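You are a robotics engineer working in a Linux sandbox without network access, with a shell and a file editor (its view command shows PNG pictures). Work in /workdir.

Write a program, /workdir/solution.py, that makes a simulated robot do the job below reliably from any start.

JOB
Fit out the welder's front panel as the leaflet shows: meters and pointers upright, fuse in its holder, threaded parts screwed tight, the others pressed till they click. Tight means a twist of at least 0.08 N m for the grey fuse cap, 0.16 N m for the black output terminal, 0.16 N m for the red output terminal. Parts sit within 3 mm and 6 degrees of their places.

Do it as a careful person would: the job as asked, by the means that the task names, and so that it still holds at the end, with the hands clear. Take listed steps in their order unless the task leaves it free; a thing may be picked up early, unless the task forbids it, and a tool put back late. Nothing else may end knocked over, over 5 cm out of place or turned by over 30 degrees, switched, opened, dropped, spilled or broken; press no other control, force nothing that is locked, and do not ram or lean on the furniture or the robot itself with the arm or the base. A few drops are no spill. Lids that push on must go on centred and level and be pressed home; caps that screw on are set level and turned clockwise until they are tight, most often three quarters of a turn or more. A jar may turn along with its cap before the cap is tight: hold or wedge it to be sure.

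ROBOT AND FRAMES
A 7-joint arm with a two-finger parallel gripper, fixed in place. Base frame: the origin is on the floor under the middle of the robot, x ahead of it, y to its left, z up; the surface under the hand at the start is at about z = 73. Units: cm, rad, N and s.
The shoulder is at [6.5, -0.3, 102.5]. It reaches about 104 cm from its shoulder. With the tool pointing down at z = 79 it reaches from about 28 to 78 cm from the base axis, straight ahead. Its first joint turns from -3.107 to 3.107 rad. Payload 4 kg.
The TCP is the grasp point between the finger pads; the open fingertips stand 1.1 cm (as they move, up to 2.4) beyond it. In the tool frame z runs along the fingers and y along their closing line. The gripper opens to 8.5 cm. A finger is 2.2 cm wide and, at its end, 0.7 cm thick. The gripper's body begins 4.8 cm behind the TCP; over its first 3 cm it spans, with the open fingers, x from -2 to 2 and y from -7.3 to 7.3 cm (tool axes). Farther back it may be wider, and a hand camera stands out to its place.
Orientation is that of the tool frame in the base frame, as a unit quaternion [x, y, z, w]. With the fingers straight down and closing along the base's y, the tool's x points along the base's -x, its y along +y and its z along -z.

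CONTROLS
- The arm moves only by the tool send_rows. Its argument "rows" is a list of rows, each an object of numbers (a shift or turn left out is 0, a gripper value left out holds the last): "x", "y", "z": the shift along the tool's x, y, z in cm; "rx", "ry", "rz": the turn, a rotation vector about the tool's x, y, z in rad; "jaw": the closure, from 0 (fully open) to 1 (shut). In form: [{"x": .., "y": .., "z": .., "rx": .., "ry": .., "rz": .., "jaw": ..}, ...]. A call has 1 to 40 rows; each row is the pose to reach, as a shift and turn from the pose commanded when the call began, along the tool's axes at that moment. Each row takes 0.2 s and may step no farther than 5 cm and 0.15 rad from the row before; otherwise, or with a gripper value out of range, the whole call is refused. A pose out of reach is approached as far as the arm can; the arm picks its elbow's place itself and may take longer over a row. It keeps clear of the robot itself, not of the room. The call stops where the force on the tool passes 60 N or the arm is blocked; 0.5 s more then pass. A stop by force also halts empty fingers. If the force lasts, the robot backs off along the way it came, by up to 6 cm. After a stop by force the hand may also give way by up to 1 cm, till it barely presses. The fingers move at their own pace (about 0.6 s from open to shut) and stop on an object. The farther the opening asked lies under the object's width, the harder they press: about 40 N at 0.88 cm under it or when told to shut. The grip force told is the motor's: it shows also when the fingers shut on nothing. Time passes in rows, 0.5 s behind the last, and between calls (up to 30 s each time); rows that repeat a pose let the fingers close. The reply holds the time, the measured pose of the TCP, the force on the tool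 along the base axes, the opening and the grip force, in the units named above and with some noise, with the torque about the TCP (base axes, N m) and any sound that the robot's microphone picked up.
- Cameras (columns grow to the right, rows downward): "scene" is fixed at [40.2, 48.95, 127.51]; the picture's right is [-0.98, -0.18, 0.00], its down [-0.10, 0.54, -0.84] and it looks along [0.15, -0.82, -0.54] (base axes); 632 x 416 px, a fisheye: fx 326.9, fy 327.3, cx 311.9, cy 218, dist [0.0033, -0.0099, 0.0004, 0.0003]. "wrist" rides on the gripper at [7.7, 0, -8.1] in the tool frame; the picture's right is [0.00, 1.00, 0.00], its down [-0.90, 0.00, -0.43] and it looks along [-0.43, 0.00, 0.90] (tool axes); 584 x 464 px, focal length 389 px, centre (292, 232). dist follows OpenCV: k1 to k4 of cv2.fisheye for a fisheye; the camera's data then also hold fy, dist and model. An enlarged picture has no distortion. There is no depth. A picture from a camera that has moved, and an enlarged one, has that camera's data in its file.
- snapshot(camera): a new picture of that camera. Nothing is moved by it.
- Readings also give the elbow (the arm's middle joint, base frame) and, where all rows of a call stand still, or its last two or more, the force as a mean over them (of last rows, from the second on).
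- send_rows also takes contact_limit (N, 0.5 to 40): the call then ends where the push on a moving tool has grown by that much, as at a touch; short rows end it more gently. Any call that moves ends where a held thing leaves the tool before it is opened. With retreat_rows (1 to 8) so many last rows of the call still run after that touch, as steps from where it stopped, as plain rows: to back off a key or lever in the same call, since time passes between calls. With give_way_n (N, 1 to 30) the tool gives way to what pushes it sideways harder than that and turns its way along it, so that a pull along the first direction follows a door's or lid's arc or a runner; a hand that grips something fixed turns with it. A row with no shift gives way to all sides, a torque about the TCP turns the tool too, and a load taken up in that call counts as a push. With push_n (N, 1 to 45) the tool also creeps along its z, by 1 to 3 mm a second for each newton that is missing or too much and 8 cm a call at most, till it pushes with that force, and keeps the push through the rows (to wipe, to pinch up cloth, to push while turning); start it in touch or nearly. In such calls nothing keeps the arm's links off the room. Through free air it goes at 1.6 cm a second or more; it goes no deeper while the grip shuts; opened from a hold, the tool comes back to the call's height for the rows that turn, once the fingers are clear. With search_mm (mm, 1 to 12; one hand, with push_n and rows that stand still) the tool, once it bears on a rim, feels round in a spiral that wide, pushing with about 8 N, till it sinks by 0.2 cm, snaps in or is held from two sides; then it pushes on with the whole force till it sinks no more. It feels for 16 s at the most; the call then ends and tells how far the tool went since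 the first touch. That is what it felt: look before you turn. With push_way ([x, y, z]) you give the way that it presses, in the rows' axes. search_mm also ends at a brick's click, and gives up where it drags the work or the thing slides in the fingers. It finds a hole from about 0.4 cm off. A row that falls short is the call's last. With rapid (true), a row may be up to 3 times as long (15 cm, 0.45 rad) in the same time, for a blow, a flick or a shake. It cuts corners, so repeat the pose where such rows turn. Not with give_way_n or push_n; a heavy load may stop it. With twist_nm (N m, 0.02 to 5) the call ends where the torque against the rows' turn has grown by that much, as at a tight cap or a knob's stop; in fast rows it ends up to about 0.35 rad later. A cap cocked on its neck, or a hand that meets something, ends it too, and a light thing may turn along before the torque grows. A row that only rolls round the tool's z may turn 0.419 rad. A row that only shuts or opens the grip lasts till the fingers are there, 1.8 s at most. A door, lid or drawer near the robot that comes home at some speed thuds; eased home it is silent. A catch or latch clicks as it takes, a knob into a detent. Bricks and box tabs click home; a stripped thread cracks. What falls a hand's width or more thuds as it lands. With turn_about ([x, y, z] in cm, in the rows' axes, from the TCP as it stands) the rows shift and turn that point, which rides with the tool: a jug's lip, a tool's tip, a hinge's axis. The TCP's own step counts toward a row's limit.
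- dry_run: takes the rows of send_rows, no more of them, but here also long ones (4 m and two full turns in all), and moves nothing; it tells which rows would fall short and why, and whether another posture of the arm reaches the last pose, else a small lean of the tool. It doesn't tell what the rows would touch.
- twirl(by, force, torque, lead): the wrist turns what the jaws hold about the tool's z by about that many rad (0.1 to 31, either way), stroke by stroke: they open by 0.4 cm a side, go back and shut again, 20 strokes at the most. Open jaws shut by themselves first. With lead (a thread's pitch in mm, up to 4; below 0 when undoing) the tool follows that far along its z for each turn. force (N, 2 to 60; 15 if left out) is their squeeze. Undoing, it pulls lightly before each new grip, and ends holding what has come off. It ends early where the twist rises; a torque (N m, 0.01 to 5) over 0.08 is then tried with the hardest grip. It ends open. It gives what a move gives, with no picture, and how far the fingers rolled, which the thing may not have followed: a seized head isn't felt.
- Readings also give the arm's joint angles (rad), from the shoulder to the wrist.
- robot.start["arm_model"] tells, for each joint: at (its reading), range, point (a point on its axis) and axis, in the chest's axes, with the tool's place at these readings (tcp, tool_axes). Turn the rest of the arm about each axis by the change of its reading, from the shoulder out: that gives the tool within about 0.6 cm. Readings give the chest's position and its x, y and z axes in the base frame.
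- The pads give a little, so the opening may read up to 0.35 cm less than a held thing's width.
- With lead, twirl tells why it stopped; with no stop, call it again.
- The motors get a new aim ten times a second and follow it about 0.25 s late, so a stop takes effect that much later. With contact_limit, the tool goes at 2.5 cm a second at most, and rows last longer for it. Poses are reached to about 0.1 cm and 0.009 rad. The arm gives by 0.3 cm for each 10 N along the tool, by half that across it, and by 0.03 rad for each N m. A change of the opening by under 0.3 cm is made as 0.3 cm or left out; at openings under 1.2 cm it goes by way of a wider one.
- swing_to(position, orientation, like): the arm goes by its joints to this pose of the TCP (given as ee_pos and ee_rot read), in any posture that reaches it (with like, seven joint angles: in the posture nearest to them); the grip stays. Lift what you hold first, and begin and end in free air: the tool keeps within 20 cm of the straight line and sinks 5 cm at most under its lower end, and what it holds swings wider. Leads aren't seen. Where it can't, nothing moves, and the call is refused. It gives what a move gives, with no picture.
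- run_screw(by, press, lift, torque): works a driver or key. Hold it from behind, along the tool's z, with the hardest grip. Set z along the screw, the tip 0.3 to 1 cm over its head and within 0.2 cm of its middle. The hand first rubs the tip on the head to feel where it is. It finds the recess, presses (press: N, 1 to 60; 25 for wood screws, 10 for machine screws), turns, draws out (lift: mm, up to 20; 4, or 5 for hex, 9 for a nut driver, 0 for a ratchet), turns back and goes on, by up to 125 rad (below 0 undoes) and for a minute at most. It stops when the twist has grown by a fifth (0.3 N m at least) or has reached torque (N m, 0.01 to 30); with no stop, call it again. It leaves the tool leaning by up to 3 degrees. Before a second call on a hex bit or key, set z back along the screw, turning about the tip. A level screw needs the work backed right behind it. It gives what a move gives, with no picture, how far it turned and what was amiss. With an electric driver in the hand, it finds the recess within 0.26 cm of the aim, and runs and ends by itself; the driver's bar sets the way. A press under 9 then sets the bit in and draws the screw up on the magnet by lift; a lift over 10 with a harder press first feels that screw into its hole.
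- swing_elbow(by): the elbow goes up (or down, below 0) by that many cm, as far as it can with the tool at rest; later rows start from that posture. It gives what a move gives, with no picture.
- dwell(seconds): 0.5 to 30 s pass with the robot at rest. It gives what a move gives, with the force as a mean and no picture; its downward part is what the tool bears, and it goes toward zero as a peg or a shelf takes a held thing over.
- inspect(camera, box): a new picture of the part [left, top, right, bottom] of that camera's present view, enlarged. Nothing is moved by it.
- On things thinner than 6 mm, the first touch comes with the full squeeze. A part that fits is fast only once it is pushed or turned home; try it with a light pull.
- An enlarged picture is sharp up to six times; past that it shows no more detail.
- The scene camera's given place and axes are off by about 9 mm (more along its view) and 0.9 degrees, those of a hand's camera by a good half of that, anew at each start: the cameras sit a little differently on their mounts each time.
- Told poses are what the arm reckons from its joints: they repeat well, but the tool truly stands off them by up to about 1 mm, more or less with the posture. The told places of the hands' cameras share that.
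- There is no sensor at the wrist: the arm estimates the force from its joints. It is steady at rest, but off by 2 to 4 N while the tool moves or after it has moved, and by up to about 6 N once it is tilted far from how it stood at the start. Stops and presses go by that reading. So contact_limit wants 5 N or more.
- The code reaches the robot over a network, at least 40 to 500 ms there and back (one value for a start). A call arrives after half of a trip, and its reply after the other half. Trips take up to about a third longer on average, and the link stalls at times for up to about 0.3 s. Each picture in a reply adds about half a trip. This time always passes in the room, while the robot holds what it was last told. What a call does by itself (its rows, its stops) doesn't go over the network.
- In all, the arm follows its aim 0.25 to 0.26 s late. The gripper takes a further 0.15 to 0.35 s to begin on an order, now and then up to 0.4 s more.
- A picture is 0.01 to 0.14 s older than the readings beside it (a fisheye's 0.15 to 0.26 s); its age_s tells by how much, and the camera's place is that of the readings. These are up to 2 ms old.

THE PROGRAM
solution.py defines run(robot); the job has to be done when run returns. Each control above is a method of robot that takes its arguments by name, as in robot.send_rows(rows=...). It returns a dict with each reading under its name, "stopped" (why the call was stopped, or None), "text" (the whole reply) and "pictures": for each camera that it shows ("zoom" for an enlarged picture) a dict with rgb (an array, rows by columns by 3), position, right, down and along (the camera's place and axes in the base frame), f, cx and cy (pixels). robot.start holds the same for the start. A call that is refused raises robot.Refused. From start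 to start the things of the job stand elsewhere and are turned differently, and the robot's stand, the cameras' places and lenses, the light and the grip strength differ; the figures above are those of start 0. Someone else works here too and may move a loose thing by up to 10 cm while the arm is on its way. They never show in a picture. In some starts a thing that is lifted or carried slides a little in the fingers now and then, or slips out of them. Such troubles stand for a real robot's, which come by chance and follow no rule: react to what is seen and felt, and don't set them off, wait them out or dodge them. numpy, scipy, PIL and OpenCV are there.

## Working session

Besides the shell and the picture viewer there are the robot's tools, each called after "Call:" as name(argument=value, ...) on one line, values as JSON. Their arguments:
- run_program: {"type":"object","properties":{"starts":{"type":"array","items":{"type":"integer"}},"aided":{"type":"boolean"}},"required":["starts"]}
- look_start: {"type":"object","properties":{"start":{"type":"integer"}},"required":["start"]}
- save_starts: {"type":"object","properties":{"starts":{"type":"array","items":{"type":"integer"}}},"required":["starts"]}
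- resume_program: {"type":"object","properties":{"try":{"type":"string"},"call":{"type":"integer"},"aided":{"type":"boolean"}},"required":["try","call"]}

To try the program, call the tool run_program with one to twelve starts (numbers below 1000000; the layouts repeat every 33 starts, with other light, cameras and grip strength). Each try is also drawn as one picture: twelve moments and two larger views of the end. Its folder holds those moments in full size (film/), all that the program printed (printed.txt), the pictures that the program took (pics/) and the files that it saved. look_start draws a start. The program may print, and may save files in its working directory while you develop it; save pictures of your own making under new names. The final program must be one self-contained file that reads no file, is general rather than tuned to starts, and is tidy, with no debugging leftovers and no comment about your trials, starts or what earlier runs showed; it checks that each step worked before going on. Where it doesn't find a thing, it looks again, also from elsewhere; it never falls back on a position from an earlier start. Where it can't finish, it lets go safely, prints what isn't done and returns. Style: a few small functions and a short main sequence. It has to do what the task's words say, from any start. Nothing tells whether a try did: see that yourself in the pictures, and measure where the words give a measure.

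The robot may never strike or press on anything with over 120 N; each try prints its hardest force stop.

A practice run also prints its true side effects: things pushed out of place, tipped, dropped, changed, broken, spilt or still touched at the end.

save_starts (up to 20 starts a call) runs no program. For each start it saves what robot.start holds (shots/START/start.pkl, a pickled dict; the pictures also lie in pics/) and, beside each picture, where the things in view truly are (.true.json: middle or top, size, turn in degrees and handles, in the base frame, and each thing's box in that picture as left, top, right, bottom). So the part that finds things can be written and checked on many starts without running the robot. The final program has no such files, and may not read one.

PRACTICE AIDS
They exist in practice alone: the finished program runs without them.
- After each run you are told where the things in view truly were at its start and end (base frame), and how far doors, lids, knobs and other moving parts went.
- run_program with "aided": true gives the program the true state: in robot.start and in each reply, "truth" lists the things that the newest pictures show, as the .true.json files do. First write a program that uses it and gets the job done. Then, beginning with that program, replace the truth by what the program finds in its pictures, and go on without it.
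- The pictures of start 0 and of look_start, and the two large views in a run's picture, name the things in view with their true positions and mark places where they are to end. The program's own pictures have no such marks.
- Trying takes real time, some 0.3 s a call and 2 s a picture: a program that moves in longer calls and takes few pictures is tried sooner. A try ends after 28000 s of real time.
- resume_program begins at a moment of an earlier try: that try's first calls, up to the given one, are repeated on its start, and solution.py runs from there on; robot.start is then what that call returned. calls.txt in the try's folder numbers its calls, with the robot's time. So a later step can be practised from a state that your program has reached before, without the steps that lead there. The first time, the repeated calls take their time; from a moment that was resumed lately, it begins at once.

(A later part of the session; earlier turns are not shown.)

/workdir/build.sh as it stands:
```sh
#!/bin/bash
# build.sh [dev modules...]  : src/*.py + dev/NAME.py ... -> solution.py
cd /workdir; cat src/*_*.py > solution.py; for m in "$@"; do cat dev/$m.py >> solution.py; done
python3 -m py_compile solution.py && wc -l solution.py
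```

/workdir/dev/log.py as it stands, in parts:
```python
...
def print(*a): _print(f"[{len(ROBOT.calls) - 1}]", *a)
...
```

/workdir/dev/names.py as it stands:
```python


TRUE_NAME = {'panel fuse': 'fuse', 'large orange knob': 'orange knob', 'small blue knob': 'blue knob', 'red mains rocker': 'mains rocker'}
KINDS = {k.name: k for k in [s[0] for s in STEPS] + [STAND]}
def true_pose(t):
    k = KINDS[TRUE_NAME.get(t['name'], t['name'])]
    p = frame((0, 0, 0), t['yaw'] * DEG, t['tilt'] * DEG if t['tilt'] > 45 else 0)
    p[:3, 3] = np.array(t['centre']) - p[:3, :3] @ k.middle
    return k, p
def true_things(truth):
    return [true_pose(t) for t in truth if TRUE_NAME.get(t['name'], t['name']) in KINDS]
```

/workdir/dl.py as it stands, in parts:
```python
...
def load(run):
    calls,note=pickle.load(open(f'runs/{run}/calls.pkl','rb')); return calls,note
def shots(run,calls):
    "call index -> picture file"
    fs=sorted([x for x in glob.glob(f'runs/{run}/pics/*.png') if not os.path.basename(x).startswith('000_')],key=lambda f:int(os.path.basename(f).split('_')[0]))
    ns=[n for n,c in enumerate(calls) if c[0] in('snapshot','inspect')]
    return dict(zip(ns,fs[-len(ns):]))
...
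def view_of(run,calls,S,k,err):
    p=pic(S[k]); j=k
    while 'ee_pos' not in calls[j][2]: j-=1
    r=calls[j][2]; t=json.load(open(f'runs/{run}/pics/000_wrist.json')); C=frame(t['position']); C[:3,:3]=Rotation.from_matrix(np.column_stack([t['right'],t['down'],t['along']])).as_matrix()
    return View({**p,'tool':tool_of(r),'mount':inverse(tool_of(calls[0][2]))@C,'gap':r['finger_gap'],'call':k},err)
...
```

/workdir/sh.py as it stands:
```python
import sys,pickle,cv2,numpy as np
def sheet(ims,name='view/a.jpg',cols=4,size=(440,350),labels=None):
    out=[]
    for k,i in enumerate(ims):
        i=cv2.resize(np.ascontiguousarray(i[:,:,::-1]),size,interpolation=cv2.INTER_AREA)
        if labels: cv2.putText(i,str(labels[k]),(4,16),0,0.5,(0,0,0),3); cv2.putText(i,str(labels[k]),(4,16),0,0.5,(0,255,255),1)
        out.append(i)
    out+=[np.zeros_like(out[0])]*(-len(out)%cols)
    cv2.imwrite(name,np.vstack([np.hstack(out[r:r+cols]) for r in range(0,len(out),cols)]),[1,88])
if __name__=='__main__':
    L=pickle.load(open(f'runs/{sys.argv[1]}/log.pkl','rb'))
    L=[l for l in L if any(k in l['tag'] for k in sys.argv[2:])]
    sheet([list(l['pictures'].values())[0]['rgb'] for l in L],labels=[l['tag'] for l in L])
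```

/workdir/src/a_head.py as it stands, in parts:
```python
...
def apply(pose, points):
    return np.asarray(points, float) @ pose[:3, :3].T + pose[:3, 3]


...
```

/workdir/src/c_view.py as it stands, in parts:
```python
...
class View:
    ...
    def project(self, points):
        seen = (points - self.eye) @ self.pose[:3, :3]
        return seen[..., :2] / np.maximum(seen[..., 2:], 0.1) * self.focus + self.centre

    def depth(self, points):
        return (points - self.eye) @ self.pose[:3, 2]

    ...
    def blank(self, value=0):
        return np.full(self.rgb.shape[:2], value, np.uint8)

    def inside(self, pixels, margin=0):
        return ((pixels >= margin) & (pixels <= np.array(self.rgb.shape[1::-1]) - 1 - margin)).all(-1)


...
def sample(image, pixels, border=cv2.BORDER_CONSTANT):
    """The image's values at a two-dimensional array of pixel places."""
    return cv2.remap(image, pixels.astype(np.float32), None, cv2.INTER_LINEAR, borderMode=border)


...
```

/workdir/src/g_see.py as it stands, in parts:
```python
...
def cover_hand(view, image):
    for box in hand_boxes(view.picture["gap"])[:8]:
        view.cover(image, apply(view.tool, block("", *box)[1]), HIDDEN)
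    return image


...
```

```bash
cd /workdir && cat src/i_work.py src/j_main.py; cat dev/log.py dev/drop.py
```

```text
# ---------------------------------------------------------------- handling

SQUEEZE = 0.35      # how far under a part's width the jaws are set to carry it


class Setback(Exception):
    """A step did not work and has to be begun again."""


class Missing(Exception):
    """A thing was not found from anywhere."""


def check_hold(arm):
    """Makes sure that the part is still between the fingers."""
    if arm.reply["stopped"]:
        arm.wait()
    if arm.reply["gripper_force"] < 4 or arm.gap < 0.5 * arm.width:
        arm.part.forget(arm.pose[:3])
        arm.part.dropped, arm.part = True, None
        raise Setback("it slipped out of the fingers")


def go(arm, *goals, **options):
    arrived = arm.move(*goals, **options)
    if arm.part:
        check_hold(arm)
    return arrived


def travel(arm, bench, goal):
    """Takes the hand, open or with its part, to the goal by a clear way."""
    points = hand_points(round(arm.gap, 1) if arm.part else WIDEST)
    if arm.part:
        points = np.vstack([points, apply(arm.hold, arm.part.kind.corners)])
    else:
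        arm.relax()
    way = choose_way(bench.relief(arm.part), arm.pose, goal, points)
    if way is None or not (go(arm, *way, step=2.8) if arm.part else arm.move(*way, gap=WIDEST)):
        raise Setback("the hand did not get through")


def lift(arm):
    """Raises the held part to the height at which it is carried."""
    arm.part.in_place = False
    low = apply(arm.tool @ arm.hold, arm.part.kind.corners)[:, 2].min()
    go(arm, raised(arm.pose, max(BENCH_Z + CARRY_RISE - low, 0.1)), step=2.5)


def let_go(arm, spare):
    """Opens the jaws a little and draws them back along the fingers."""
    if spare:
        arm.set_gap(arm.gap + spare)
    if arm.part:
        arm.part.pose, arm.part = arm.tool @ arm.hold, None
    arm.move(hover(arm.pose))


def search(arm, bench, part):
    """Looks over the bench and the panel, first round the place where the part was last known."""
    home = fitting_targets(part, bench.panel)[0]
    near = [part.last + offset for offset in ([0, 0, 0], [0, 15, 0], [0, -15, 0])] if part.lost else []
    for distance, turn in ((32, 0), (44, 1.2), (28, -1.2)):
        for target in near + survey_targets(bench.panel) + [home[:3, 3]]:
            try:
                travel(arm, bench, lookout(target, distance, turn))
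            except Setback:
                continue
            view = arm.look()
            bench.update(view)
            if part.lost and not part.distrust(apply(home, part.kind.middle)) and bench.shows_in_place(view, part, home):
                part.pose, part.in_place = frame(0.3 * UP) @ home, True
            if part.lost:
                bench.discover(view, bench.panel[2, 3], [part])
            if part.pose is not None:
                return
        part.last, part.misses = home[:3, 3] if part.last is None else part.last, part.misses[:1]
    raise Missing(f"the {part.kind.name} is nowhere to be seen")


def make_room(arm, bench, part):
    """Moves a loose neighbour that keeps the fingers from the part."""
    loose = [other for other in bench.parts if other is not part and other.pose is not None and not other.in_place]
    for other in sorted(loose, key=lambda other: np.linalg.norm(other.centre - part.centre))[:3]:
        if (choose_grip(bench.relief(part, other), bench.panel, part, arm.pose)
                and choose_grip(bench.relief(other), bench.panel, other, arm.pose)):
            take(arm, bench, other)
            return set_down(arm, bench)
    part.miss()
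    raise Setback("there is no room for the fingers")


def aim_at(arm, bench, part):
    """Brings the hand over the part, till a fresh look confirms the grip."""
    aimed = None
    for attempt in range(8):
        if part.pose is None:
            search(arm, bench, part)
            aimed = None
        grip = choose_grip(bench.relief(part), bench.panel, part, arm.pose)
        if grip is None:
            make_room(arm, bench, part)
            aimed = None
            continue
        part.pose = grip.taken
        if aimed and np.linalg.norm((hover(grip.pose) - arm.pose) * [1, 1, 1, 4, 20]) < 2.5:
            return grip
        if aimed and attempt > 1:
            part.tried.append(aimed.pose)
        travel(arm, bench, hover(grip.pose))
        bench.update(arm.look())
        aimed = grip
    raise Setback("it does not stay in view")


def pinch(arm, width):
    """Closes the jaws gently on something of about this width; tells whether they hold it."""
    for gap in np.arange(width - SQUEEZE, 0.55 * width, -SQUEEZE):
        arm.set_gap(gap)
        if arm.reply["gripper_force"] > 12 and arm.gap - gap > 0.6 * SQUEEZE:
            return True
    return False


def take(arm, bench, part):
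    """Closes the fingers on the part."""
    grip = aim_at(arm, bench, part)
    arm.move(hover(grip.pose), backed_off(grip.pose, 5), gap=grip.gap)
    arm.move(grip.pose, contact_limit=7)
    part.doubted = not (part.in_place or part.doubted or bench.still_there(arm.look(), part))
    if part.doubted:
        raise Setback("it does not show between the fingers")
    part.tried.append(grip.pose)
    if np.linalg.norm(arm.pose[:3] - grip.pose[:3]) > 0.4:
        raise Setback("the fingers met something")
    held = pinch(arm, grip.width)
    other_width = held and grip.end_tilt is None and abs(arm.gap - grip.width) > 0.6
    part.misread = lean(part.pose) if other_width and part.dropped else -1.0
    if other_width or not held:
        arm.set_gap(grip.gap)
        part.miss()
        raise Setback("the jaws did not close on it")
    part.moves += grip.only_moves
    arm.part, arm.width, arm.end_tilt = part, arm.gap, grip.end_tilt
    arm.hold = inverse(arm.tool) @ part.pose
    arm.hold[1, 3] -= apply(arm.hold, part.kind.hold * UP)[1]


def set_down(arm, bench):
    """Sets the held part down on a free spot, upright if the grip allows it."""
    part = arm.part
    lift(arm)
    tilt, upright = arm.end_tilt or 0.0, np.arctan2(arm.hold[0, 2], -arm.hold[2, 2])
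    if abs(arm.hold[1, 2]) < 0.3 and abs(upright - tilt) < 0.8:
        tilt = np.clip(upright, *TILT_RANGE)
    pose = choose_rest(bench.relief(part), bench.panel, bench.spots(part), arm, tilt)
    if pose is None:
        raise Setback("there is no free spot for it")
    travel(arm, bench, raised(pose, 4))
    go(arm, raised(pose, 1.8))
    go(arm, raised(pose, -1.2), step=0.25, contact_limit=5)
    let_go(arm, 1.6)
    part.pose = resting(part.kind, part.pose, BENCH_Z)


# ---------------------------------------------------------------- fitting

def line_up(arm, bench):
    """Holds the part over its place, allowing for how it sits in the fingers; returns the tool's pose when it is home."""
    part = arm.part
    lift(arm)
    for looked in (False, True):
        if looked:
            arm.hold = see_held(arm.look(), bench.odds, part.kind, arm.hold)
        target = choose_fitting(bench.relief(part), bench.panel, part, arm.hold, arm.width, arm.pose)[1]
        if target is None or abs(holding(arm.hold, target)[4] - part.tilt) > 6 * DEG:
            raise Setback("it sits badly in the fingers")
        home = holding(arm.hold, target)
        travel(arm, bench, raised(home, CARRY_RISE - PANEL_RISE - part.kind.seat))
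    return home


def is_fast(arm):
    """Tries the held part with a light pull."""
    start = arm.pose
    go(arm, raised(start, 0.4), step=0.06, contact_limit=6)
    return arm.pose[2] - start[2] < 0.2


def insert(arm, bench):
    """Brings the held part into its place: home, or onto the start of its thread."""
    kind = arm.part.kind
    for search_mm, harder in ((3, 0), (5, 5), (5, 8)):
        home = line_up(arm, bench)
        level = home[2] + kind.thread + 0.4
        go(arm, raised(home, kind.entry - kind.seat + 0.3), contact_limit=7)
        if kind.click:
            arm.set_gap(0)
        else:
            go(arm, raised(home, -0.2), step=0.2, contact_limit=6)
        clicked = (kind.click or arm.pose[2] > level) and arm.press(kind.click + harder if kind.click else 8, search_mm)
        check_hold(arm)
        if clicked or (arm.pose[2] < level and (not kind.click or is_fast(arm))):
            return
        if kind.click:
            arm.set_gap(arm.width - SQUEEZE)
    raise Setback("it does not go in")


def screw_tight(arm, kind, target):
    """Turns the part that stands on its thread till it is tight."""
    over = tool_pose(apply(target, (kind.thread + kind.hold + tip_length(arm.width) - PAD_DEPTH) * UP), arm.pose[3])
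    arm.set_gap(arm.width + 1.8)
    for _ in range(2):
        arm.move(over)
    for _ in range(3):
        text = arm.note(arm.robot.twirl(by=22, force=20, torque=2 * kind.tight, lead=2))["text"]
        if "twist at the wrist rose" in text:
            return
    raise Setback("it does not get tight")


def fit(arm, bench, part):
    """Fits one part; one that lies badly goes by way of a free spot on the bench."""
    take(arm, bench, part)
    fast = part.in_place and is_fast(arm)
    if arm.end_tilt is not None and not fast:
        set_down(arm, bench)
        return
    if not fast:
        insert(arm, bench)
    target = min(fitting_targets(part, bench.panel), key=lambda t: np.linalg.norm(t - arm.tool @ arm.hold))
    arm.part, part.pose, part.in_place = None, target, True
    if part.kind.tight:
        screw_tight(arm, part.kind, target)
    let_go(arm, 0 if part.kind.tight else 0.8)
    view = arm.look()
    bench.update(view)
    if not (fast or bench.shows_in_place(view, part, target)):
        part.forget(part.centre)
        raise Setback("it does not show in its place")
    part.fitted = True


def recover(arm, bench):
    """Gets the hand empty and clear, in its natural posture."""
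    if arm.part:
        try:
            set_down(arm, bench)
        except Setback:
            if arm.part:
                arm.move(raised(arm.pose, BENCH_Z - arm.pose[2]), contact_limit=5)
    if arm.part or hand_at(arm.pose, arm.gap)[:, 2].min() < BENCH_Z + CARRY_RISE:
        let_go(arm, 1.0 if arm.part or arm.reply["gripper_force"] > 4 else 0)
    arm.straighten()


# ---------------------------------------------------------------- the job

def lookout(target, distance, turn=0.0):
    """A pose within reach from which the camera looks down on the target, or out to it."""
    way = bearing(target)
    target = around(way, np.clip(radius(target), 42, 92), BENCH_Z)
    poses = [viewpoint(target, distance + extra, way + turn * (extra == 0), CAMERA_LEAN + extra * 0.06) for extra in range(9)]
    return next(filter(in_reach, poses), poses[-1])


def survey_targets(panel):
    """Points whose surroundings cover the bench round the panel."""
    spread = ((-0.75, 48), (-0.5, 76), (0.0, 70), (0.5, 76), (0.75, 48), (0.0, 44))
    return [around(bearing(panel[:3, 3]) + turn, r, BENCH_Z) for turn, r in spread]


def glimpses(arm):
    """Looks out over the bench from above, and yields the panel's rough pose each time it shows."""
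    first = 0.55 * bearing(arm.pose)
    arm.straighten()
    for turn, r in ((0, 54), (1, 54), (2, 54), (1, 70), (0, 70), (-1, 70), (-2, 54), (-1, 54), (0, 42)):
        way = first + 0.6 * turn
        arm.move(np.r_[arm.pose[:2], 108, arm.pose[3:]], lookout(around(way, r, BENCH_Z), 46))
        found = find_panel(arm.look(), way + np.arange(-170, -10, 2) * DEG)
        if found:
            yield found[0]


def look_round(arm, panel):
    """Pictures of the bench round the panel, and of the panel from several sides."""
    way, middle = bearing(panel[:3, 3]), apply(panel, [0, -1, 0])
    close = [viewpoint(middle, distance, way + turn * DEG, tilt * DEG)
             for turn, tilt, distance in ((-100, 0, 34), (0, 0, 30), (0, 25.5, 28), (100, 15, 32))]
    for pose in [lookout(target, 43) for target in survey_targets(panel)] + close:
        arm.move(pose)
        arm.wait()
        yield arm.look()


def survey(arm):
    """Finds the panel, corrects the camera on it and takes stock of the bench."""
    for panel in glimpses(arm):
        views, yaws = list(look_round(arm, panel)), heading(panel[:3, 0]) + np.array([-2, 0, 2]) * DEG
        sightings = [(view, *found) for view in views for found in [find_panel(view, yaws)] if found]
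        if len(sightings) >= 4:
            arm.camera_error, panel = calibrate(sightings)
            return Bench(panel, [View(view.picture, arm.camera_error) for view in views])
    raise Missing("the panel is nowhere to be seen")


def work_on(arm, bench, part):
    """Tries till the part is fitted; tells whether it is."""
    for _ in range(20):
        try:
            fit(arm, bench, part)
        except (Setback, arm.robot.Refused) as setback:
            print(f"{part.kind.name}: {setback}")
            recover(arm, bench)
        if part.fitted:
            return True
    return False


def run(robot):
    arm, done = Arm(robot), 0
    try:
        bench = survey(arm)
        while done < len(STEPS) and work_on(arm, bench, bench.parts[done]):
            done += 1
    except (Missing, robot.Refused) as trouble:
        print(trouble)
    if done < len(STEPS):
        print("Not fitted:", ", ".join(kind.name for kind, _, _ in STEPS[done:]))


import pickle, time, traceback, sys
class Logged:
    def __init__(s, robot):
        s.robot, s.start, s.Refused, s.calls = robot, robot.start, robot.Refused, []
        s.calls.append(('start', {}, {k: v for k, v in robot.start.items() if k != 'pictures'}, ''))
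    def __getattr__(s, name):
        def call(**kw):
            f = sys._getframe(1); where = []; part = ''
            while f and f.f_code.co_name != 'run':
                where.append(f.f_code.co_name)
                if f.f_code.co_name == 'work_on': part = f.f_locals['part'].kind.name
                f = f.f_back
            tag = part + '|' + '<'.join(w for w in where if w not in ('follow', 'move', 'go', 'fit', 'work_on'))
            try:
                r = getattr(s.robot, name)(**kw)
            except s.Refused as e:
                s.calls.append((name, kw, {'refused': str(e)}, tag)); raise
            for p in (r.get('pictures') or {}).values(): p['call'] = len(s.calls)
            s.calls.append((name, kw, {k: v for k, v in r.items() if k != 'pictures'}, tag))
            return r
        return call
NOTE = []
def _noting(name, what):
    f = globals()[name]
    def g(*a, **k):
        r = f(*a, **k); NOTE.append((name, len(ROBOT.calls) - 1, what(r, *a))); return r
    globals()[name] = g
_noting('calibrate', lambda r, s: (r, len(s)))
_noting('find_easel', lambda r, *a: r)
_noting('see_held', lambda r, v, odds, kind, hold: (kind.name, hold, r))
_noting('choose_grip', lambda r, relief, panel, part, *a: (part.kind.name, part.pose, r and vars(r)))
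_update0 = Bench.update
def _upd(self, view, *a):
    r = _update0(self, view, *a); NOTE.append(('update', view.picture['call'], [(t.kind.name, t.pose, t.fitted, t.quality) for t in self.things])); return r
Bench.update = _upd
_print = print
def print(*a): _print(f"[{len(ROBOT.calls) - 1}]", *a)
_run = run
def run(robot):
    global ROBOT
    ROBOT = Logged(robot); t = time.time(); c = time.process_time()
    try:
        _run(ROBOT)
    except Exception:
        print(traceback.format_exc())
    pickle.dump((ROBOT.calls, NOTE), open('calls.pkl', 'wb'))
    print('real', round(time.time() - t), 'cpu', round(time.process_time() - c))


_take = take
_rng = np.random.default_rng()
def take(arm, bench, part):
    _take(arm, bench, part)
    if getattr(part, 'tested', False) or arm.end_tilt is not None: return
    part.tested = True
    lift(arm)
    spots = bench.spots(part)
    spot = min(spots, key=lambda s: abs(radius(s) - 55) + 0.15 * np.linalg.norm(s[:2] - arm.pose[:2]) + _rng.uniform(0, 3))
    side = _rng.choice([-1, 1])
    travel(arm, bench, tool_pose(spot + 9 * UP, bearing(spot) + side * 1.1, _rng.uniform(25, 60) * DEG))
    arm.set_gap(WIDEST); arm.wait(); arm.wait()
    T = [t for t in arm.reply.get('truth', []) if TRUE_NAME.get(t['name'], t['name']) == part.kind.name]
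    print('DROPPED', part.kind.name, [(t['centre'], t['tilt']) for t in T])
    check_hold(arm)
_work_on = work_on
def work_on(arm, bench, part):
    try:
        if not _work_on(arm, bench, part): print('GAVE UP', part.kind.name)
    except Missing as m:
        print('GAVE UP', m)
    return True
```

```bash
cd /workdir && cp -r src src_bak7 && ./build.sh log
```

```text
1503 solution.py
```

Call:
run_program(starts=[32,18,16,21,49,35], aided=true)

```text
start 32: the program ran to its end; ended at 974 s after 391 calls; force stops 0; side effects: none; picture: runs/026_start32/film.png
truly, at the start (base frame, cm): panel fuse middle [41.5, 4.2, 74.9], turned 128.0 degrees; square ammeter middle [57.5, 43.0, 74.5], turned 157.0 degrees; round voltmeter middle [55.2, -5.2, 74.5], turned -83.0 degrees; green pilot light middle [59.0, -11.8, 74.1], turned -76.0 degrees; yellow pilot light middle [66.9, 43.3, 74.1], turned 25.0 degrees; red pilot light middle [72.6, 44.7, 74.1], turned 5.0 degrees; large orange knob middle [63.8, -1.1, 74.0], turned -154.0 degrees; small blue knob middle [43.9, -11.2, 74.0], turned 66.0 degrees; small blue knob middle [68.9, -9.9, 74.0], turned -157.0 degrees; red mains rocker middle [43.8, 30.3, 74.5], turned 162.0 degrees; remote receptacle middle [53.5, 51.8, 74.3], turned -98.0 degrees; grey fuse cap middle [43.6, -2.9, 74.3], turned 143.0 degrees; black output terminal middle [74.9, 51.3, 74.6], turned 89.0 degrees; red output terminal middle [42.3, 23.7, 74.6], turned -131.0 degrees; fuse stand middle [47.0, 37.5, 73.8], turned -90.0 degrees
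truly, at the end (base frame, cm): square ammeter middle [69.7, 22.1, 76.7], turned -89.0 degrees; round voltmeter middle [69.7, 12.9, 76.7], turned -90.0 degrees; green pilot light middle [64.9, 22.1, 77.2], turned -178.0 degrees; yellow pilot light middle [64.9, 17.5, 77.2], turned 169.0 degrees; red pilot light middle [64.9, 12.9, 77.2], turned -172.0 degrees; large orange knob middle [59.3, 17.5, 78.2], turned -90.0 degrees; small blue knob middle [59.3, 10.7, 78.2], turned -91.0 degrees; small blue knob middle [59.3, 24.3, 78.2], turned -90.0 degrees; red mains rocker middle [54.3, 23.9, 76.9], turned -90.0 degrees; remote receptacle middle [54.3, 11.1, 77.0], turned -98.0 degrees; grey fuse cap middle [54.1, 17.5, 78.3], turned 144.0 degrees; black output terminal middle [49.4, 22.5, 77.0], turned 165.0 degrees; red output terminal middle [49.4, 12.5, 77.0], turned -70.0 degrees; panel leaflet middle [91.3, 6.2, 86.3], turned -93.0 degrees; fuse stand middle [47.0, 37.5, 73.8], turned -90.0 degrees
[313] mains rocker: it sits badly in the fingers
[391] real 533 cpu 89

start 18: the program ran to its end; ended at 1024 s after 396 calls; force stops 0; side effects: none; picture: runs/026_start18/film.png
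truly, at the start (base frame, cm): square ammeter middle [-1.7, 67.4, 74.5], turned -131.0 degrees; round voltmeter middle [32.3, 20.4, 74.5], turned -84.0 degrees; green pilot light middle [37.8, 26.2, 74.1], turned 75.0 degrees; yellow pilot light middle [8.2, 64.6, 74.1], turned 128.0 degrees; red pilot light middle [-11.1, 68.7, 74.1], turned 65.0 degrees; large orange knob middle [46.1, 39.0, 74.0], turned -28.0 degrees; small blue knob middle [46.8, 49.5, 74.0], turned -53.0 degrees; small blue knob middle [32.0, 34.2, 74.0], turned -3.0 degrees; red mains rocker middle [27.1, 85.7, 74.5], turned 154.0 degrees; remote receptacle middle [6.6, 74.7, 74.3], turned -51.0 degrees; grey fuse cap middle [26.7, 28.2, 74.3], turned -52.0 degrees; black output terminal middle [20.5, 70.0, 74.6], turned -17.0 degrees; red output terminal middle [5.4, 47.2, 74.6], turned -161.0 degrees; fuse stand middle [3.2, 56.2, 73.8], turned -45.0 degrees
truly, at the end (base frame, cm): square ammeter middle [30.1, 61.4, 76.7], turned -45.0 degrees; round voltmeter middle [36.6, 54.9, 76.7], turned -44.0 degrees; green pilot light middle [26.7, 58.0, 77.2], turned -127.0 degrees; yellow pilot light middle [30.0, 54.7, 77.2], turned -96.0 degrees; red pilot light middle [33.2, 51.5, 77.2], turned -150.0 degrees; large orange knob middle [26.0, 50.8, 78.2], turned -45.0 degrees; small blue knob middle [21.2, 55.6, 78.2], turned -42.0 degrees; small blue knob middle [30.8, 46.0, 78.2], turned -46.0 degrees; red mains rocker middle [18.0, 51.8, 76.9], turned -46.0 degrees; remote receptacle middle [27.0, 42.7, 76.9], turned -82.0 degrees; grey fuse cap middle [22.3, 47.1, 78.3], turned -51.0 degrees; black output terminal middle [15.5, 47.3, 77.0], turned -31.0 degrees; red output terminal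 middle [22.6, 40.2, 77.0], turned -129.0 degrees; panel leaflet middle [50.8, 67.6, 86.3], turned -44.0 degrees; fuse stand middle [3.2, 56.2, 73.8], turned -45.0 degrees
truly, parts that move: meter welder power switch turns from 0 (shut) to 60 (open) degrees: -0 at the start, -0 to -0 on the way, -0 at the end
[136] round voltmeter: it slipped out of the fingers
[242] red pilot light: it does not show between the fingers
[396] real 554 cpu 86

start 16: the program ran to its end; ended at 989 s after 387 calls; force stops 0; side effects: none; picture: runs/026_start16/film.png
truly, at the start (base frame, cm): panel fuse middle [75.8, 37.6, 74.9], turned -123.0 degrees; square ammeter middle [61.4, 53.9, 74.5], turned -62.0 degrees; round voltmeter middle [43.6, -6.6, 74.5], turned 98.0 degrees; green pilot light middle [52.5, 0.4, 74.1], turned 135.0 degrees; yellow pilot light middle [57.0, 31.1, 74.1], turned 14.0 degrees; red pilot light middle [80.2, 42.5, 74.1], turned 178.0 degrees; large orange knob middle [65.7, -2.7, 74.0], turned 24.0 degrees; small blue knob middle [63.3, -10.4, 74.0], turned 0.0 degrees; small blue knob middle [58.1, -9.5, 74.0], turned -129.0 degrees; red mains rocker middle [48.3, 47.2, 74.5], turned -127.0 degrees; remote receptacle middle [54.9, 45.2, 74.3], turned -158.0 degrees; grey fuse cap middle [37.4, 12.3, 74.3], turned 9.0 degrees; black output terminal middle [44.2, 30.8, 74.6], turned -169.0 degrees; red output terminal middle [36.5, -10.4, 74.6], turned -2.0 degrees; fuse stand middle [42.0, 37.5, 73.8], turned -90.0 degrees
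truly, at the end (base frame, cm): square ammeter middle [64.7, 22.1, 76.7], turned -90.0 degrees; round voltmeter middle [64.7, 12.9, 76.7], turned -90.0 degrees; green pilot light middle [59.9, 22.1, 77.2], turned -169.0 degrees; yellow pilot light middle [59.9, 17.5, 77.2], turned -127.0 degrees; red pilot light middle [59.9, 12.9, 77.3], turned 179.0 degrees; large orange knob middle [54.3, 17.5, 78.2], turned -90.0 degrees; small blue knob middle [54.3, 24.3, 78.2], turned -90.0 degrees; small blue knob middle [54.3, 10.7, 78.2], turned -90.0 degrees; red mains rocker middle [49.3, 23.9, 76.9], turned -89.0 degrees; remote receptacle middle [49.3, 11.1, 76.9], turned -158.0 degrees; grey fuse cap middle [49.1, 17.5, 78.3], turned 6.0 degrees; black output terminal middle [44.4, 22.5, 77.0], turned -168.0 degrees; red output terminal middle [44.4, 12.5, 77.0], turned -31.0 degrees; fuse stand middle [42.0, 37.5, 73.8], turned -90.0 degrees; panel leaflet middle [87.9, 7.9, 86.3], turned -97.0 degrees
[387] real 557 cpu 99

start 21: the program ran to its end; ended at 1060 s after 436 calls; force stops 0; side effects: none; picture: runs/026_start21/film.png
truly, at the start (base frame, cm): panel fuse middle [57.9, 29.6, 74.9], turned 101.0 degrees; square ammeter middle [64.8, 44.3, 74.5], turned -156.0 degrees; round voltmeter middle [49.6, -12.0, 74.5], turned 108.0 degrees; green pilot light middle [60.1, -22.2, 74.1], turned -107.0 degrees; yellow pilot light middle [61.1, 21.1, 74.1], turned -126.0 degrees; red pilot light middle [56.5, 21.0, 74.1], turned 3.0 degrees; large orange knob middle [74.8, -15.7, 74.0], turned -6.0 degrees; small blue knob middle [68.3, -23.8, 74.0], turned -80.0 degrees; small blue knob middle [69.5, -13.3, 74.0], turned 107.0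 degrees; red mains rocker middle [79.1, 34.7, 74.5], turned 63.0 degrees; remote receptacle middle [69.7, 22.1, 74.3], turned -49.0 degrees; grey fuse cap middle [76.9, -7.4, 74.3], turned -92.0 degrees; black output terminal middle [48.8, 10.5, 74.6], turned 113.0 degrees; red output terminal middle [60.5, -9.8, 74.6], turned 150.0 degrees; fuse stand middle [52.0, 27.5, 73.8], turned -90.0 degrees
truly, at the end (base frame, cm): square ammeter middle [74.7, 12.1, 76.8], turned -90.0 degrees; round voltmeter middle [74.7, 2.9, 76.7], turned -90.0 degrees; green pilot light middle [69.9, 12.1, 77.2], turned 178.0 degrees; yellow pilot light middle [69.9, 7.5, 77.2], turned -115.0 degrees; red pilot light middle [69.9, 2.9, 77.2], turned -179.0 degrees; large orange knob middle [64.3, 7.5, 78.2], turned -90.0 degrees; small blue knob middle [64.3, 0.7, 78.2], turned -90.0 degrees; small blue knob middle [64.3, 14.3, 78.2], turned -90.0 degrees; red mains rocker middle [59.3, 13.9, 76.9], turned -90.0 degrees; remote receptacle middle [59.3, 1.1, 76.9], turned -139.0 degrees; grey fuse cap middle [59.1, 7.5, 78.3], turned -90.0 degrees; black output terminal middle [54.4, 12.5, 77.0], turned 68.0 degrees; red output terminal middle [54.4, 2.5, 77.0], turned -162.0 degrees; panel leaflet middle [94.6, 4.4, 86.3], turned -84.0 degrees; fuse stand middle [52.0, 27.5, 73.8], turned -90.0 degrees
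[204] yellow pilot light: it slipped out of the fingers
[359] mains rocker: it slipped out of the fingers
[436] real 576 cpu 114

start 49: the program ran to its end; ended at 982 s after 401 calls; force stops 0; side effects: none; picture: runs/026_start49/film.png
truly, at the start (base frame, cm): panel fuse middle [75.8, 37.6, 74.9], turned -123.0 degrees; round voltmeter middle [43.6, -6.6, 74.5], turned 98.0 degrees; green pilot light middle [52.5, 0.4, 74.1], turned 135.0 degrees; yellow pilot light middle [57.0, 31.1, 74.1], turned 14.0 degrees; red pilot light middle [80.2, 42.5, 74.1], turned 178.0 degrees; large orange knob middle [65.7, -2.7, 74.0], turned 24.0 degrees; small blue knob middle [63.3, -10.4, 74.0], turned 0.0 degrees; small blue knob middle [58.1, -9.5, 74.0], turned -129.0 degrees; grey fuse cap middle [37.4, 12.3, 74.3], turned 9.0 degrees; black output terminal middle [44.2, 30.8, 74.6], turned -169.0 degrees; red output terminal middle [36.5, -10.4, 74.6], turned -2.0 degrees
truly, at the end (base frame, cm): square ammeter middle [64.7, 22.1, 76.7], turned -90.0 degrees; round voltmeter middle [64.7, 12.9, 76.7], turned -89.0 degrees; green pilot light middle [59.9, 22.1, 77.2], turned 166.0 degrees; yellow pilot light middle [59.9, 17.5, 77.2], turned -132.0 degrees; red pilot light middle [59.9, 12.9, 77.2], turned -176.0 degrees; large orange knob middle [54.3, 17.5, 78.2], turned -90.0 degrees; small blue knob middle [54.3, 24.3, 78.2], turned -90.0 degrees; small blue knob middle [54.3, 10.7, 78.2], turned -89.0 degrees; red mains rocker middle [49.3, 23.9, 76.9], turned -89.0 degrees; remote receptacle middle [49.3, 11.1, 76.9], turned -158.0 degrees; grey fuse cap middle [49.1, 17.5, 78.3], turned 10.0 degrees; black output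 terminal middle [44.4, 22.5, 77.0], turned -167.0 degrees; red output terminal middle [44.4, 12.5, 77.0], turned -29.0 degrees; panel leaflet middle [87.9, 7.9, 86.3], turned -97.0 degrees
truly, parts that move: meter welder power switch turns from 0 (shut) to 60 (open) degrees: -0 at the start, -0 to -0 on the way, -0 at the end; meter welder current dial turns from 0 (shut) to 240 (open) degrees: 0 at the start, 0 to 0 on the way, 0 at the end
[130] square ammeter: it does not show between the fingers
[401] real 553 cpu 103

start 35: the program ran to its end; ended at 1087 s after 381 calls; force stops 0; side effects: none; picture: runs/026_start35/film.png
truly, at the start (base frame, cm): panel fuse middle [51.4, 28.6, 74.9], turned 11.0 degrees; square ammeter middle [51.7, 39.2, 74.5], turned -61.0 degrees; round voltmeter middle [52.2, -17.9, 74.5], turned 62.0 degrees; green pilot light middle [63.1, -16.6, 74.1], turned 64.0 degrees; yellow pilot light middle [71.4, 46.9, 74.1], turned -70.0 degrees; red pilot light middle [60.3, 26.6, 74.1], turned 25.0 degrees; large orange knob middle [61.8, -8.9, 74.0], turned -94.0 degrees; small blue knob middle [44.2, -13.1, 74.0], turned 150.0 degrees; small blue knob middle [39.8, -18.6, 74.0], turned -77.0 degrees; red mains rocker middle [37.4, 8.4, 74.5], turned -114.0 degrees; remote receptacle middle [53.4, 52.6, 74.3], turned -31.0 degrees; grey fuse cap middle [50.5, -9.9, 74.3], turned -51.0 degrees; black output terminal middle [67.6, 34.0, 74.6], turned 103.0 degrees; red output terminal middle [51.6, -2.5, 74.6], turned -168.0 degrees; panel leaflet middle [86.8, 2.4, 86.3], turned -80.0 degrees; fuse stand middle [42.0, 32.5, 73.8], turned -90.0 degrees
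truly, at the end (base frame, cm): square ammeter middle [64.7, 17.1, 76.7], turned -90.0 degrees; round voltmeter middle [64.7, 7.9, 76.7], turned -89.0 degrees; green pilot light middle [59.9, 17.1, 77.2], turned -163.0 degrees; yellow pilot light middle [59.9, 12.5, 77.2], turned -95.0 degrees; red pilot light middle [59.9, 7.9, 77.2], turned -57.0 degrees; large orange knob middle [54.3, 12.5, 78.2], turned -90.0 degrees; small blue knob middle [54.3, 19.3, 78.2], turned -90.0 degrees; small blue knob middle [54.3, 5.7, 78.2], turned -90.0 degrees; red mains rocker middle [49.3, 18.9, 76.9], turned -90.0 degrees; remote receptacle middle [49.3, 6.1, 76.9], turned -32.0 degrees; grey fuse cap middle [49.1, 12.5, 78.3], turned -49.0 degrees; black output terminal middle [44.4, 17.5, 77.0], turned 75.0 degrees; red output terminal middle [44.4, 7.5, 77.0], turned -166.0 degrees; panel leaflet middle [86.8, 2.4, 86.3], turned -80.0 degrees; fuse stand middle [42.0, 32.5, 73.8], turned -90.0 degrees
[243] red pilot light: it does not show between the fingers
[381] real 577 cpu 125
```

```bash
cd /workdir && export OMP_NUM_THREADS=1 && cat dl.py | head -40 && python3 - <<'E'
import pickle,glob
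for d in sorted(glob.glob('runs/026_start*')):
    calls,note=pickle.load(open(d+'/calls.pkl','rb'))
    for i,c in enumerate(calls):
        if c[0]=='twirl':
            t=c[2]['text']
            print(d[-7:],i,c[3].split('|')[0],c[1]['torque'],[l for l in t.split('\n') if not any(l.startswith(k) for k in ('time_s','ee_','wrist_force','finger_gap','gripper_force','joint','elbow','chest'))])
E
```

```text
import pickle,time,json,glob,sys,os
from sh import sheet
exec(''.join(open(f).read() for f in sorted(glob.glob('src/*_*.py'))+['dev/names.py']))
def is_survey(t): return 'survey' in t and 'glimpses' not in t and 'first_sight' not in t
def load(run):
    calls,note=pickle.load(open(f'runs/{run}/calls.pkl','rb')); return calls,note
def shots(run,calls):
    "call index -> picture file"
    fs=sorted([x for x in glob.glob(f'runs/{run}/pics/*.png') if not os.path.basename(x).startswith('000_')],key=lambda f:int(os.path.basename(f).split('_')[0]))
    ns=[n for n,c in enumerate(calls) if c[0] in('snapshot','inspect')]
    return dict(zip(ns,fs[-len(ns):]))
def pic(f):
    p=json.load(open(f[:-4]+'.json')); p['rgb']=cv2.imread(f)[:,:,::-1].copy(); return p
def tool_of(r):
    T=frame(r['ee_pos']); T[:3,:3]=Rotation.from_quat(r['ee_rot']).as_matrix(); return T
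def view_of(run,calls,S,k,err):
    p=pic(S[k]); j=k
    while 'ee_pos' not in calls[j][2]: j-=1
    r=calls[j][2]; t=json.load(open(f'runs/{run}/pics/000_wrist.json')); C=frame(t['position']); C[:3,:3]=Rotation.from_matrix(np.column_stack([t['right'],t['down'],t['along']])).as_matrix()
    return View({**p,'tool':tool_of(r),'mount':inverse(tool_of(calls[0][2]))@C,'gap':r['finger_gap'],'call':k},err)
def recal(run):
    "calls, note, shots, camera error, panel (recomputed, cached)"
    calls,note=load(run); S=shots(run,calls); f=f'runs/{run}/cal.pkl'
    if not os.path.exists(f):
        panel=note[0][1] if run<'012' else [m[2] for m in note if m[0]=='calibrate'][0][0][1]
        V=[view_of(run,calls,S,k,np.zeros(7)) for k in list(S)[1:] if run<'012' or is_survey(calls[k][3])]
        sg=[(v,*f) for v in V for f in [find_panel(v,heading(panel[:3,0])+np.array([-2,0,2])*DEG)] if f]
        pickle.dump(calibrate(sg),open(f,'wb'))
    return (calls,note,S,*pickle.load(open(f,'rb')))
def bench_at(run,k):
    "the Bench as logged up to call k (odds rebuilt from the survey)"
    calls,note,S,err,panel=recal(run)
    V=[view_of(run,calls,S,j,err) for j in list(S)[1:] if is_survey(calls[j][3])]
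    b=Bench.__new__(Bench); b.panel=panel; b.gain=70/panel_colour(V,panel)
    b.odds=colour_odds(b.gain,np.vstack([v.rgb[green(v.rgb)][::7] for v in V]))
    b.easel=[m[2] for m in note if m[0]=='find_easel'][0]
    b.parts=[Part(kd,pl,10*DEG*(radius(apply(panel,[*pl,0]))>70.3)) for kd,*pl in STEPS]; b.things=b.parts+[Part(STAND)]; b.bare=np.zeros(MAP_SHAPE,np.uint8)
    for v in V: b.note_bare(v)
    set_state(b,note,k)
    return b,calls,note,S,err
start16 80 grey fuse cap 0.16 ['mean force: [1.16, -1.06, -0.71]', 'moment: [0.09, -0.13, 0.09]', 'fingers rolled: 12.252', 'strokes: 6', 'stopped: the twist at the wrist rose to the torque asked for']
start16 102 black output terminal 0.32 ['mean force: [-0.73, -0.85, -1.1]', 'moment: [0.12, -0.31, 0.21]', 'fingers rolled: 14.137', 'strokes: 6']
start16 103 black output terminal 0.32 ['mean force: [-0.8, -0.27, -0.78]', 'moment: [0.04, -0.32, 0.14]', 'fingers rolled: 4.712', 'strokes: 4', 'stopped: the twist at the wrist rose to the torque asked for']
start16 122 red output terminal 0.32 ['mean force: [-1.17, -0.04, 0.79]', 'moment: [0.2, -0.5, -0.02]', 'fingers rolled: 15.01', 'strokes: 6']
start16 123 red output terminal 0.32 ['mean force: [2.26, -1.77, 1.5]', 'moment: [0.29, 0.11, -0.05]', 'fingers rolled: 3.805', 'strokes: 4', 'stopped: the twist at the wrist rose to the torque asked for']
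start18 69 grey fuse cap 0.16 ['mean force: [1.76, 0.97, 2.41]', 'moment: [-0.2, 0.15, -0.02]', 'fingers rolled: 12.409', 'strokes: 6', 'stopped: the twist at the wrist rose to the torque asked for']
start18 88 black output terminal 0.32 ['mean force: [0.27, 0.36, 0.48]', 'moment: [-0.3, 0.1, -0.02]', 'fingers rolled: 14.486', 'strokes: 6']
start18 89 black output terminal 0.32 ['mean force: [1.31, 0.19, 1.89]', 'moment: [-0.12, 0.13, -0.04]', 'fingers rolled: 4.259', 'strokes: 4', 'stopped: the twist at the wrist rose to the torque asked for']
start18 108 red output terminal 0.32 ['mean force: [1.66, -0.7, 0.46]', 'moment: [0.13, 0.3, 0.2]', 'fingers rolled: 16.581', 'strokes: 6']
start18 109 red output terminal 0.32 ['mean force: [0.51, -1.32, 0.55]', 'moment: [0.2, 0.04, 0.23]', 'fingers rolled: 2.077', 'strokes: 3', 'stopped: the twist at the wrist rose to the torque asked for']
start21 68 grey fuse cap 0.16 ['mean force: [-0.07, -0.15, 0.12]', 'moment: [0.08, 0.05, -0.09]', 'fingers rolled: 12.654', 'strokes: 6', 'stopped: the twist at the wrist rose to the torque asked for']
start21 87 black output terminal 0.32 ['mean force: [-0.06, 0.81, 0.01]', 'moment: [-0.04, 0.05, -0.07]', 'fingers rolled: 15.01', 'strokes: 6']
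start21 88 black output terminal 0.32 ['mean force: [-1.34, 0.2, 0.31]', 'moment: [0.02, -0.26, -0.09]', 'fingers rolled: 3.822', 'strokes: 4', 'stopped: the twist at the wrist rose to the torque asked for']
start21 107 red output terminal 0.32 ['mean force: [-2.94, 2.56, 0.71]', 'moment: [-0.33, -0.52, -0.09]', 'fingers rolled: 16.93', 'strokes: 6']
start21 108 red output terminal 0.32 ['mean force: [-2.43, 1.56, 0.5]', 'moment: [-0.15, -0.42, -0.08]', 'fingers rolled: 1.658', 'strokes: 3', 'stopped: the twist at the wrist rose to the torque asked for']
start32 68 grey fuse cap 0.16 ['mean force: [0.73, 0.79, 0.7]', 'moment: [-0.24, 0.23, -0.2]', 'fingers rolled: 12.479', 'strokes: 6', 'stopped: the twist at the wrist rose to the torque asked for']
start32 101 black output terminal 0.32 ['mean force: [1.19, -0.22, 0.22]', 'moment: [-0.06, 0.31, -0.22]', 'fingers rolled: 17.104', 'strokes: 6']
start32 102 black output terminal 0.32 ['mean force: [0.41, 0.31, 1.78]', 'moment: [0.09, 0.07, -0.21]', 'fingers rolled: 1.588', 'strokes: 3', 'stopped: the twist at the wrist rose to the torque asked for']
start32 121 red output terminal 0.32 ['mean force: [0.5, -0.41, 1.65]', 'moment: [-0.1, 0.02, -0.18]', 'fingers rolled: 16.755', 'strokes: 6']
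start32 122 red output terminal 0.32 ['mean force: [-0.61, -0.18, 1.68]', 'moment: [0.0, 0.01, -0.21]', 'fingers rolled: 2.077', 'strokes: 3', 'stopped: the twist at the wrist rose to the torque asked for']
start35 69 grey fuse cap 0.16 ['mean force: [0.07, 0.35, 0.59]', 'moment: [0.1, 0.03, 0.01]', 'fingers rolled: 12.2', 'strokes: 6', 'stopped: the twist at the wrist rose to the torque asked for']
start35 88 black output terminal 0.32 ['mean force: [0.67, -0.54, 0.34]', 'moment: [0.12, 0.16, 0.03]', 'fingers rolled: 15.184', 'strokes: 6']
start35 89 black output terminal 0.32 ['mean force: [1.46, 0.23, -0.16]', 'moment: [0.15, 0.24, -0.08]', 'fingers rolled: 3.368', 'strokes: 4', 'stopped: the twist at the wrist rose to the torque asked for']
start35 110 red output terminal 0.32 ['mean force: [0.77, -0.29, 0.68]', 'moment: [0.07, 0.16, 0.02]', 'fingers rolled: 14.661', 'strokes: 6']
start35 111 red output terminal 0.32 ['mean force: [1.9, -0.65, -0.06]', 'moment: [0.19, 0.37, 0.08]', 'fingers rolled: 3.822', 'strokes: 4', 'stopped: the twist at the wrist rose to the torque asked for']
start49 82 grey fuse cap 0.16 ['mean force: [-0.88, 1.05, 1.86]', 'moment: [-0.09, -0.05, 0.07]', 'fingers rolled: 12.252', 'strokes: 6', 'stopped: the twist at the wrist rose to the torque asked for']
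start49 102 black output terminal 0.32 ['mean force: [-0.24, -0.25, 1.54]', 'moment: [0.09, -0.22, -0.07]', 'fingers rolled: 14.137', 'strokes: 6']
start49 103 black output terminal 0.32 ['mean force: [-0.97, 0.54, -0.15]', 'moment: [0.07, -0.16, -0.02]', 'fingers rolled: 4.712', 'strokes: 4', 'stopped: the twist at the wrist rose to the torque asked for']
start49 122 red output terminal 0.32 ['mean force: [-1.33, 0.97, 0.44]', 'moment: [-0.18, -0.23, -0.1]', 'fingers rolled: 15.01', 'strokes: 6']
start49 123 red output terminal 0.32 ['mean force: [-0.73, -0.77, 1.51]', 'moment: [0.22, -0.12, 0.05]', 'fingers rolled: 3.805', 'strokes: 4', 'stopped: the twist at the wrist rose to the torque asked for']
```

View /workdir/runs/026_start18/film.png

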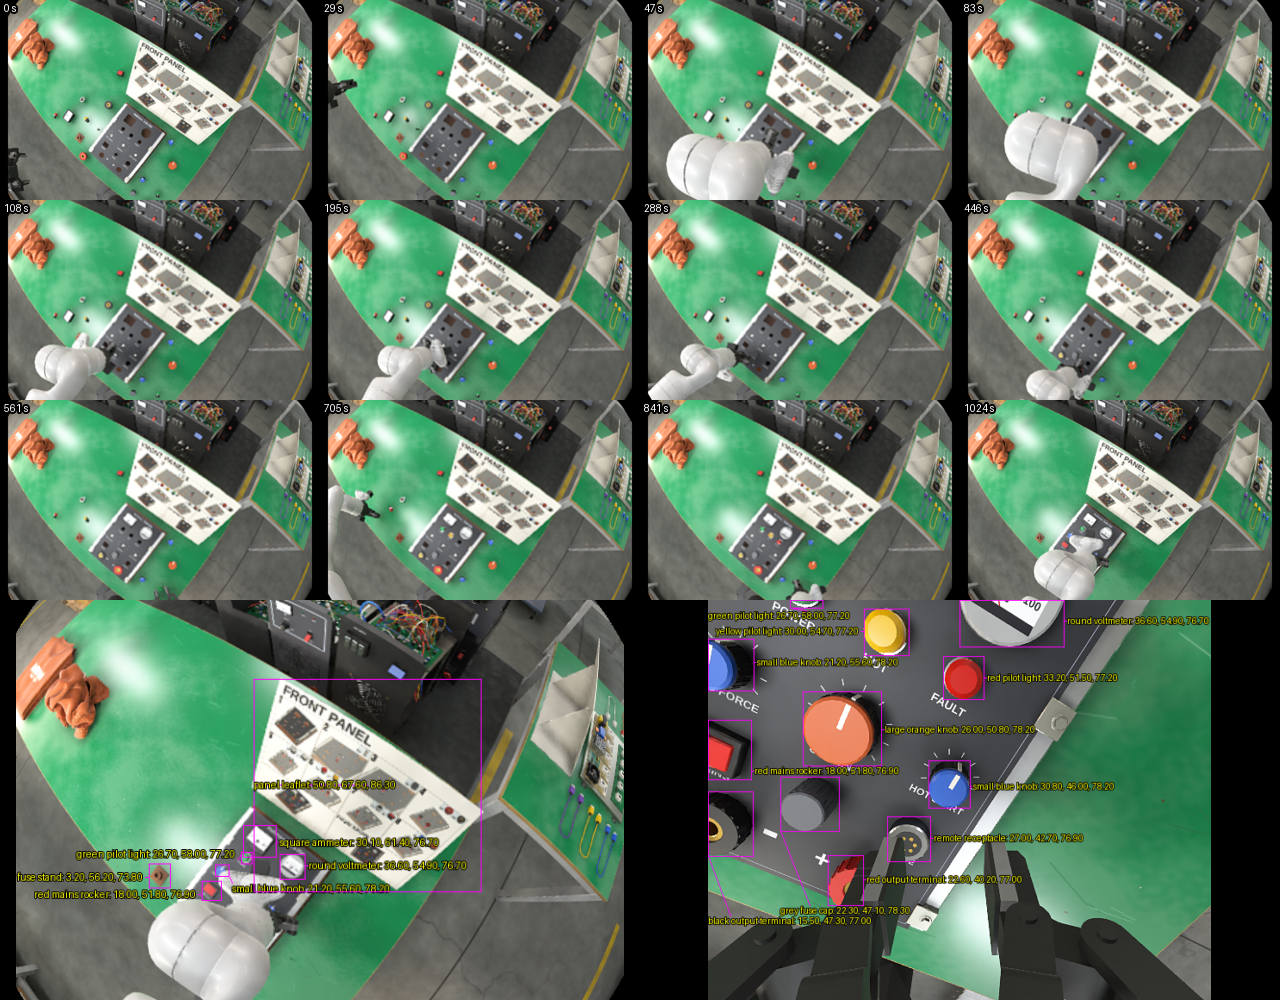

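```bash
cd /workdir && export OMP_NUM_THREADS=1 && cat > t49.py <<'E'
from dl import *
seen={}
for d in sorted(glob.glob('runs/0[12]*_start*')):
    run=d[5:]
    if run<'017' or not os.path.exists(d+'/calls.pkl'): continue
    s=int(run.split('start')[1])%33
    seen[s]=run
print(sorted(seen), len(seen))
tiles=[]
for s,run in sorted(seen.items()):
    try:
        calls,note=load(run); S=shots(run,calls)
        err=[m[2] for m in note if m[0]=='calibrate'][0][0][0]
        easel=[m[2] for m in note if m[0]=='find_easel'][0]
    except Exception as e:
        print(run,e); continue
    u,v=np.meshgrid(np.linspace(-22,22,420),np.linspace(1.03,-0.03,290))
    P=apply(easel,np.dstack([u,13.4*v,26.5*v]))
    best=np.zeros((290,420,3),np.uint8); bq=np.zeros((290,420))
    for k in list(S)[:14]:
        V=view_of(run,calls,S,k,err); px=V.project(P)
        ok=V.inside(px)&(V.depth(P)>3)&(sample(cover_hand(V,V.blank(1)),px)>0)
        q=ok*ok.mean()/V.depth(P).mean()
        img=sample(V.rgb,px); best[q>bq]=img[q>bq]; bq=np.maximum(bq,q)
    cv2.putText(best,str(s),(380,25),0,0.8,(255,0,0),2); tiles.append(best)
while len(tiles)%4: tiles.append(0*tiles[0])
rows=[np.hstack(tiles[i:i+4]) for i in range(0,len(tiles),4)]
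cv2.imwrite('view/a.jpg',np.vstack(rows[:4])[:,:,::-1]); cv2.imwrite('view/b.jpg',np.vstack(rows[4:])[:,:,::-1])
E
python3 t49.py
```

```text
[0, 1, 2, 3, 4, 5, 6, 7, 8, 9, 10, 11, 12, 13, 14, 15, 16, 18, 19, 20, 21, 22, 23, 24, 25, 26, 27, 28, 29, 30, 31, 32] 32
```

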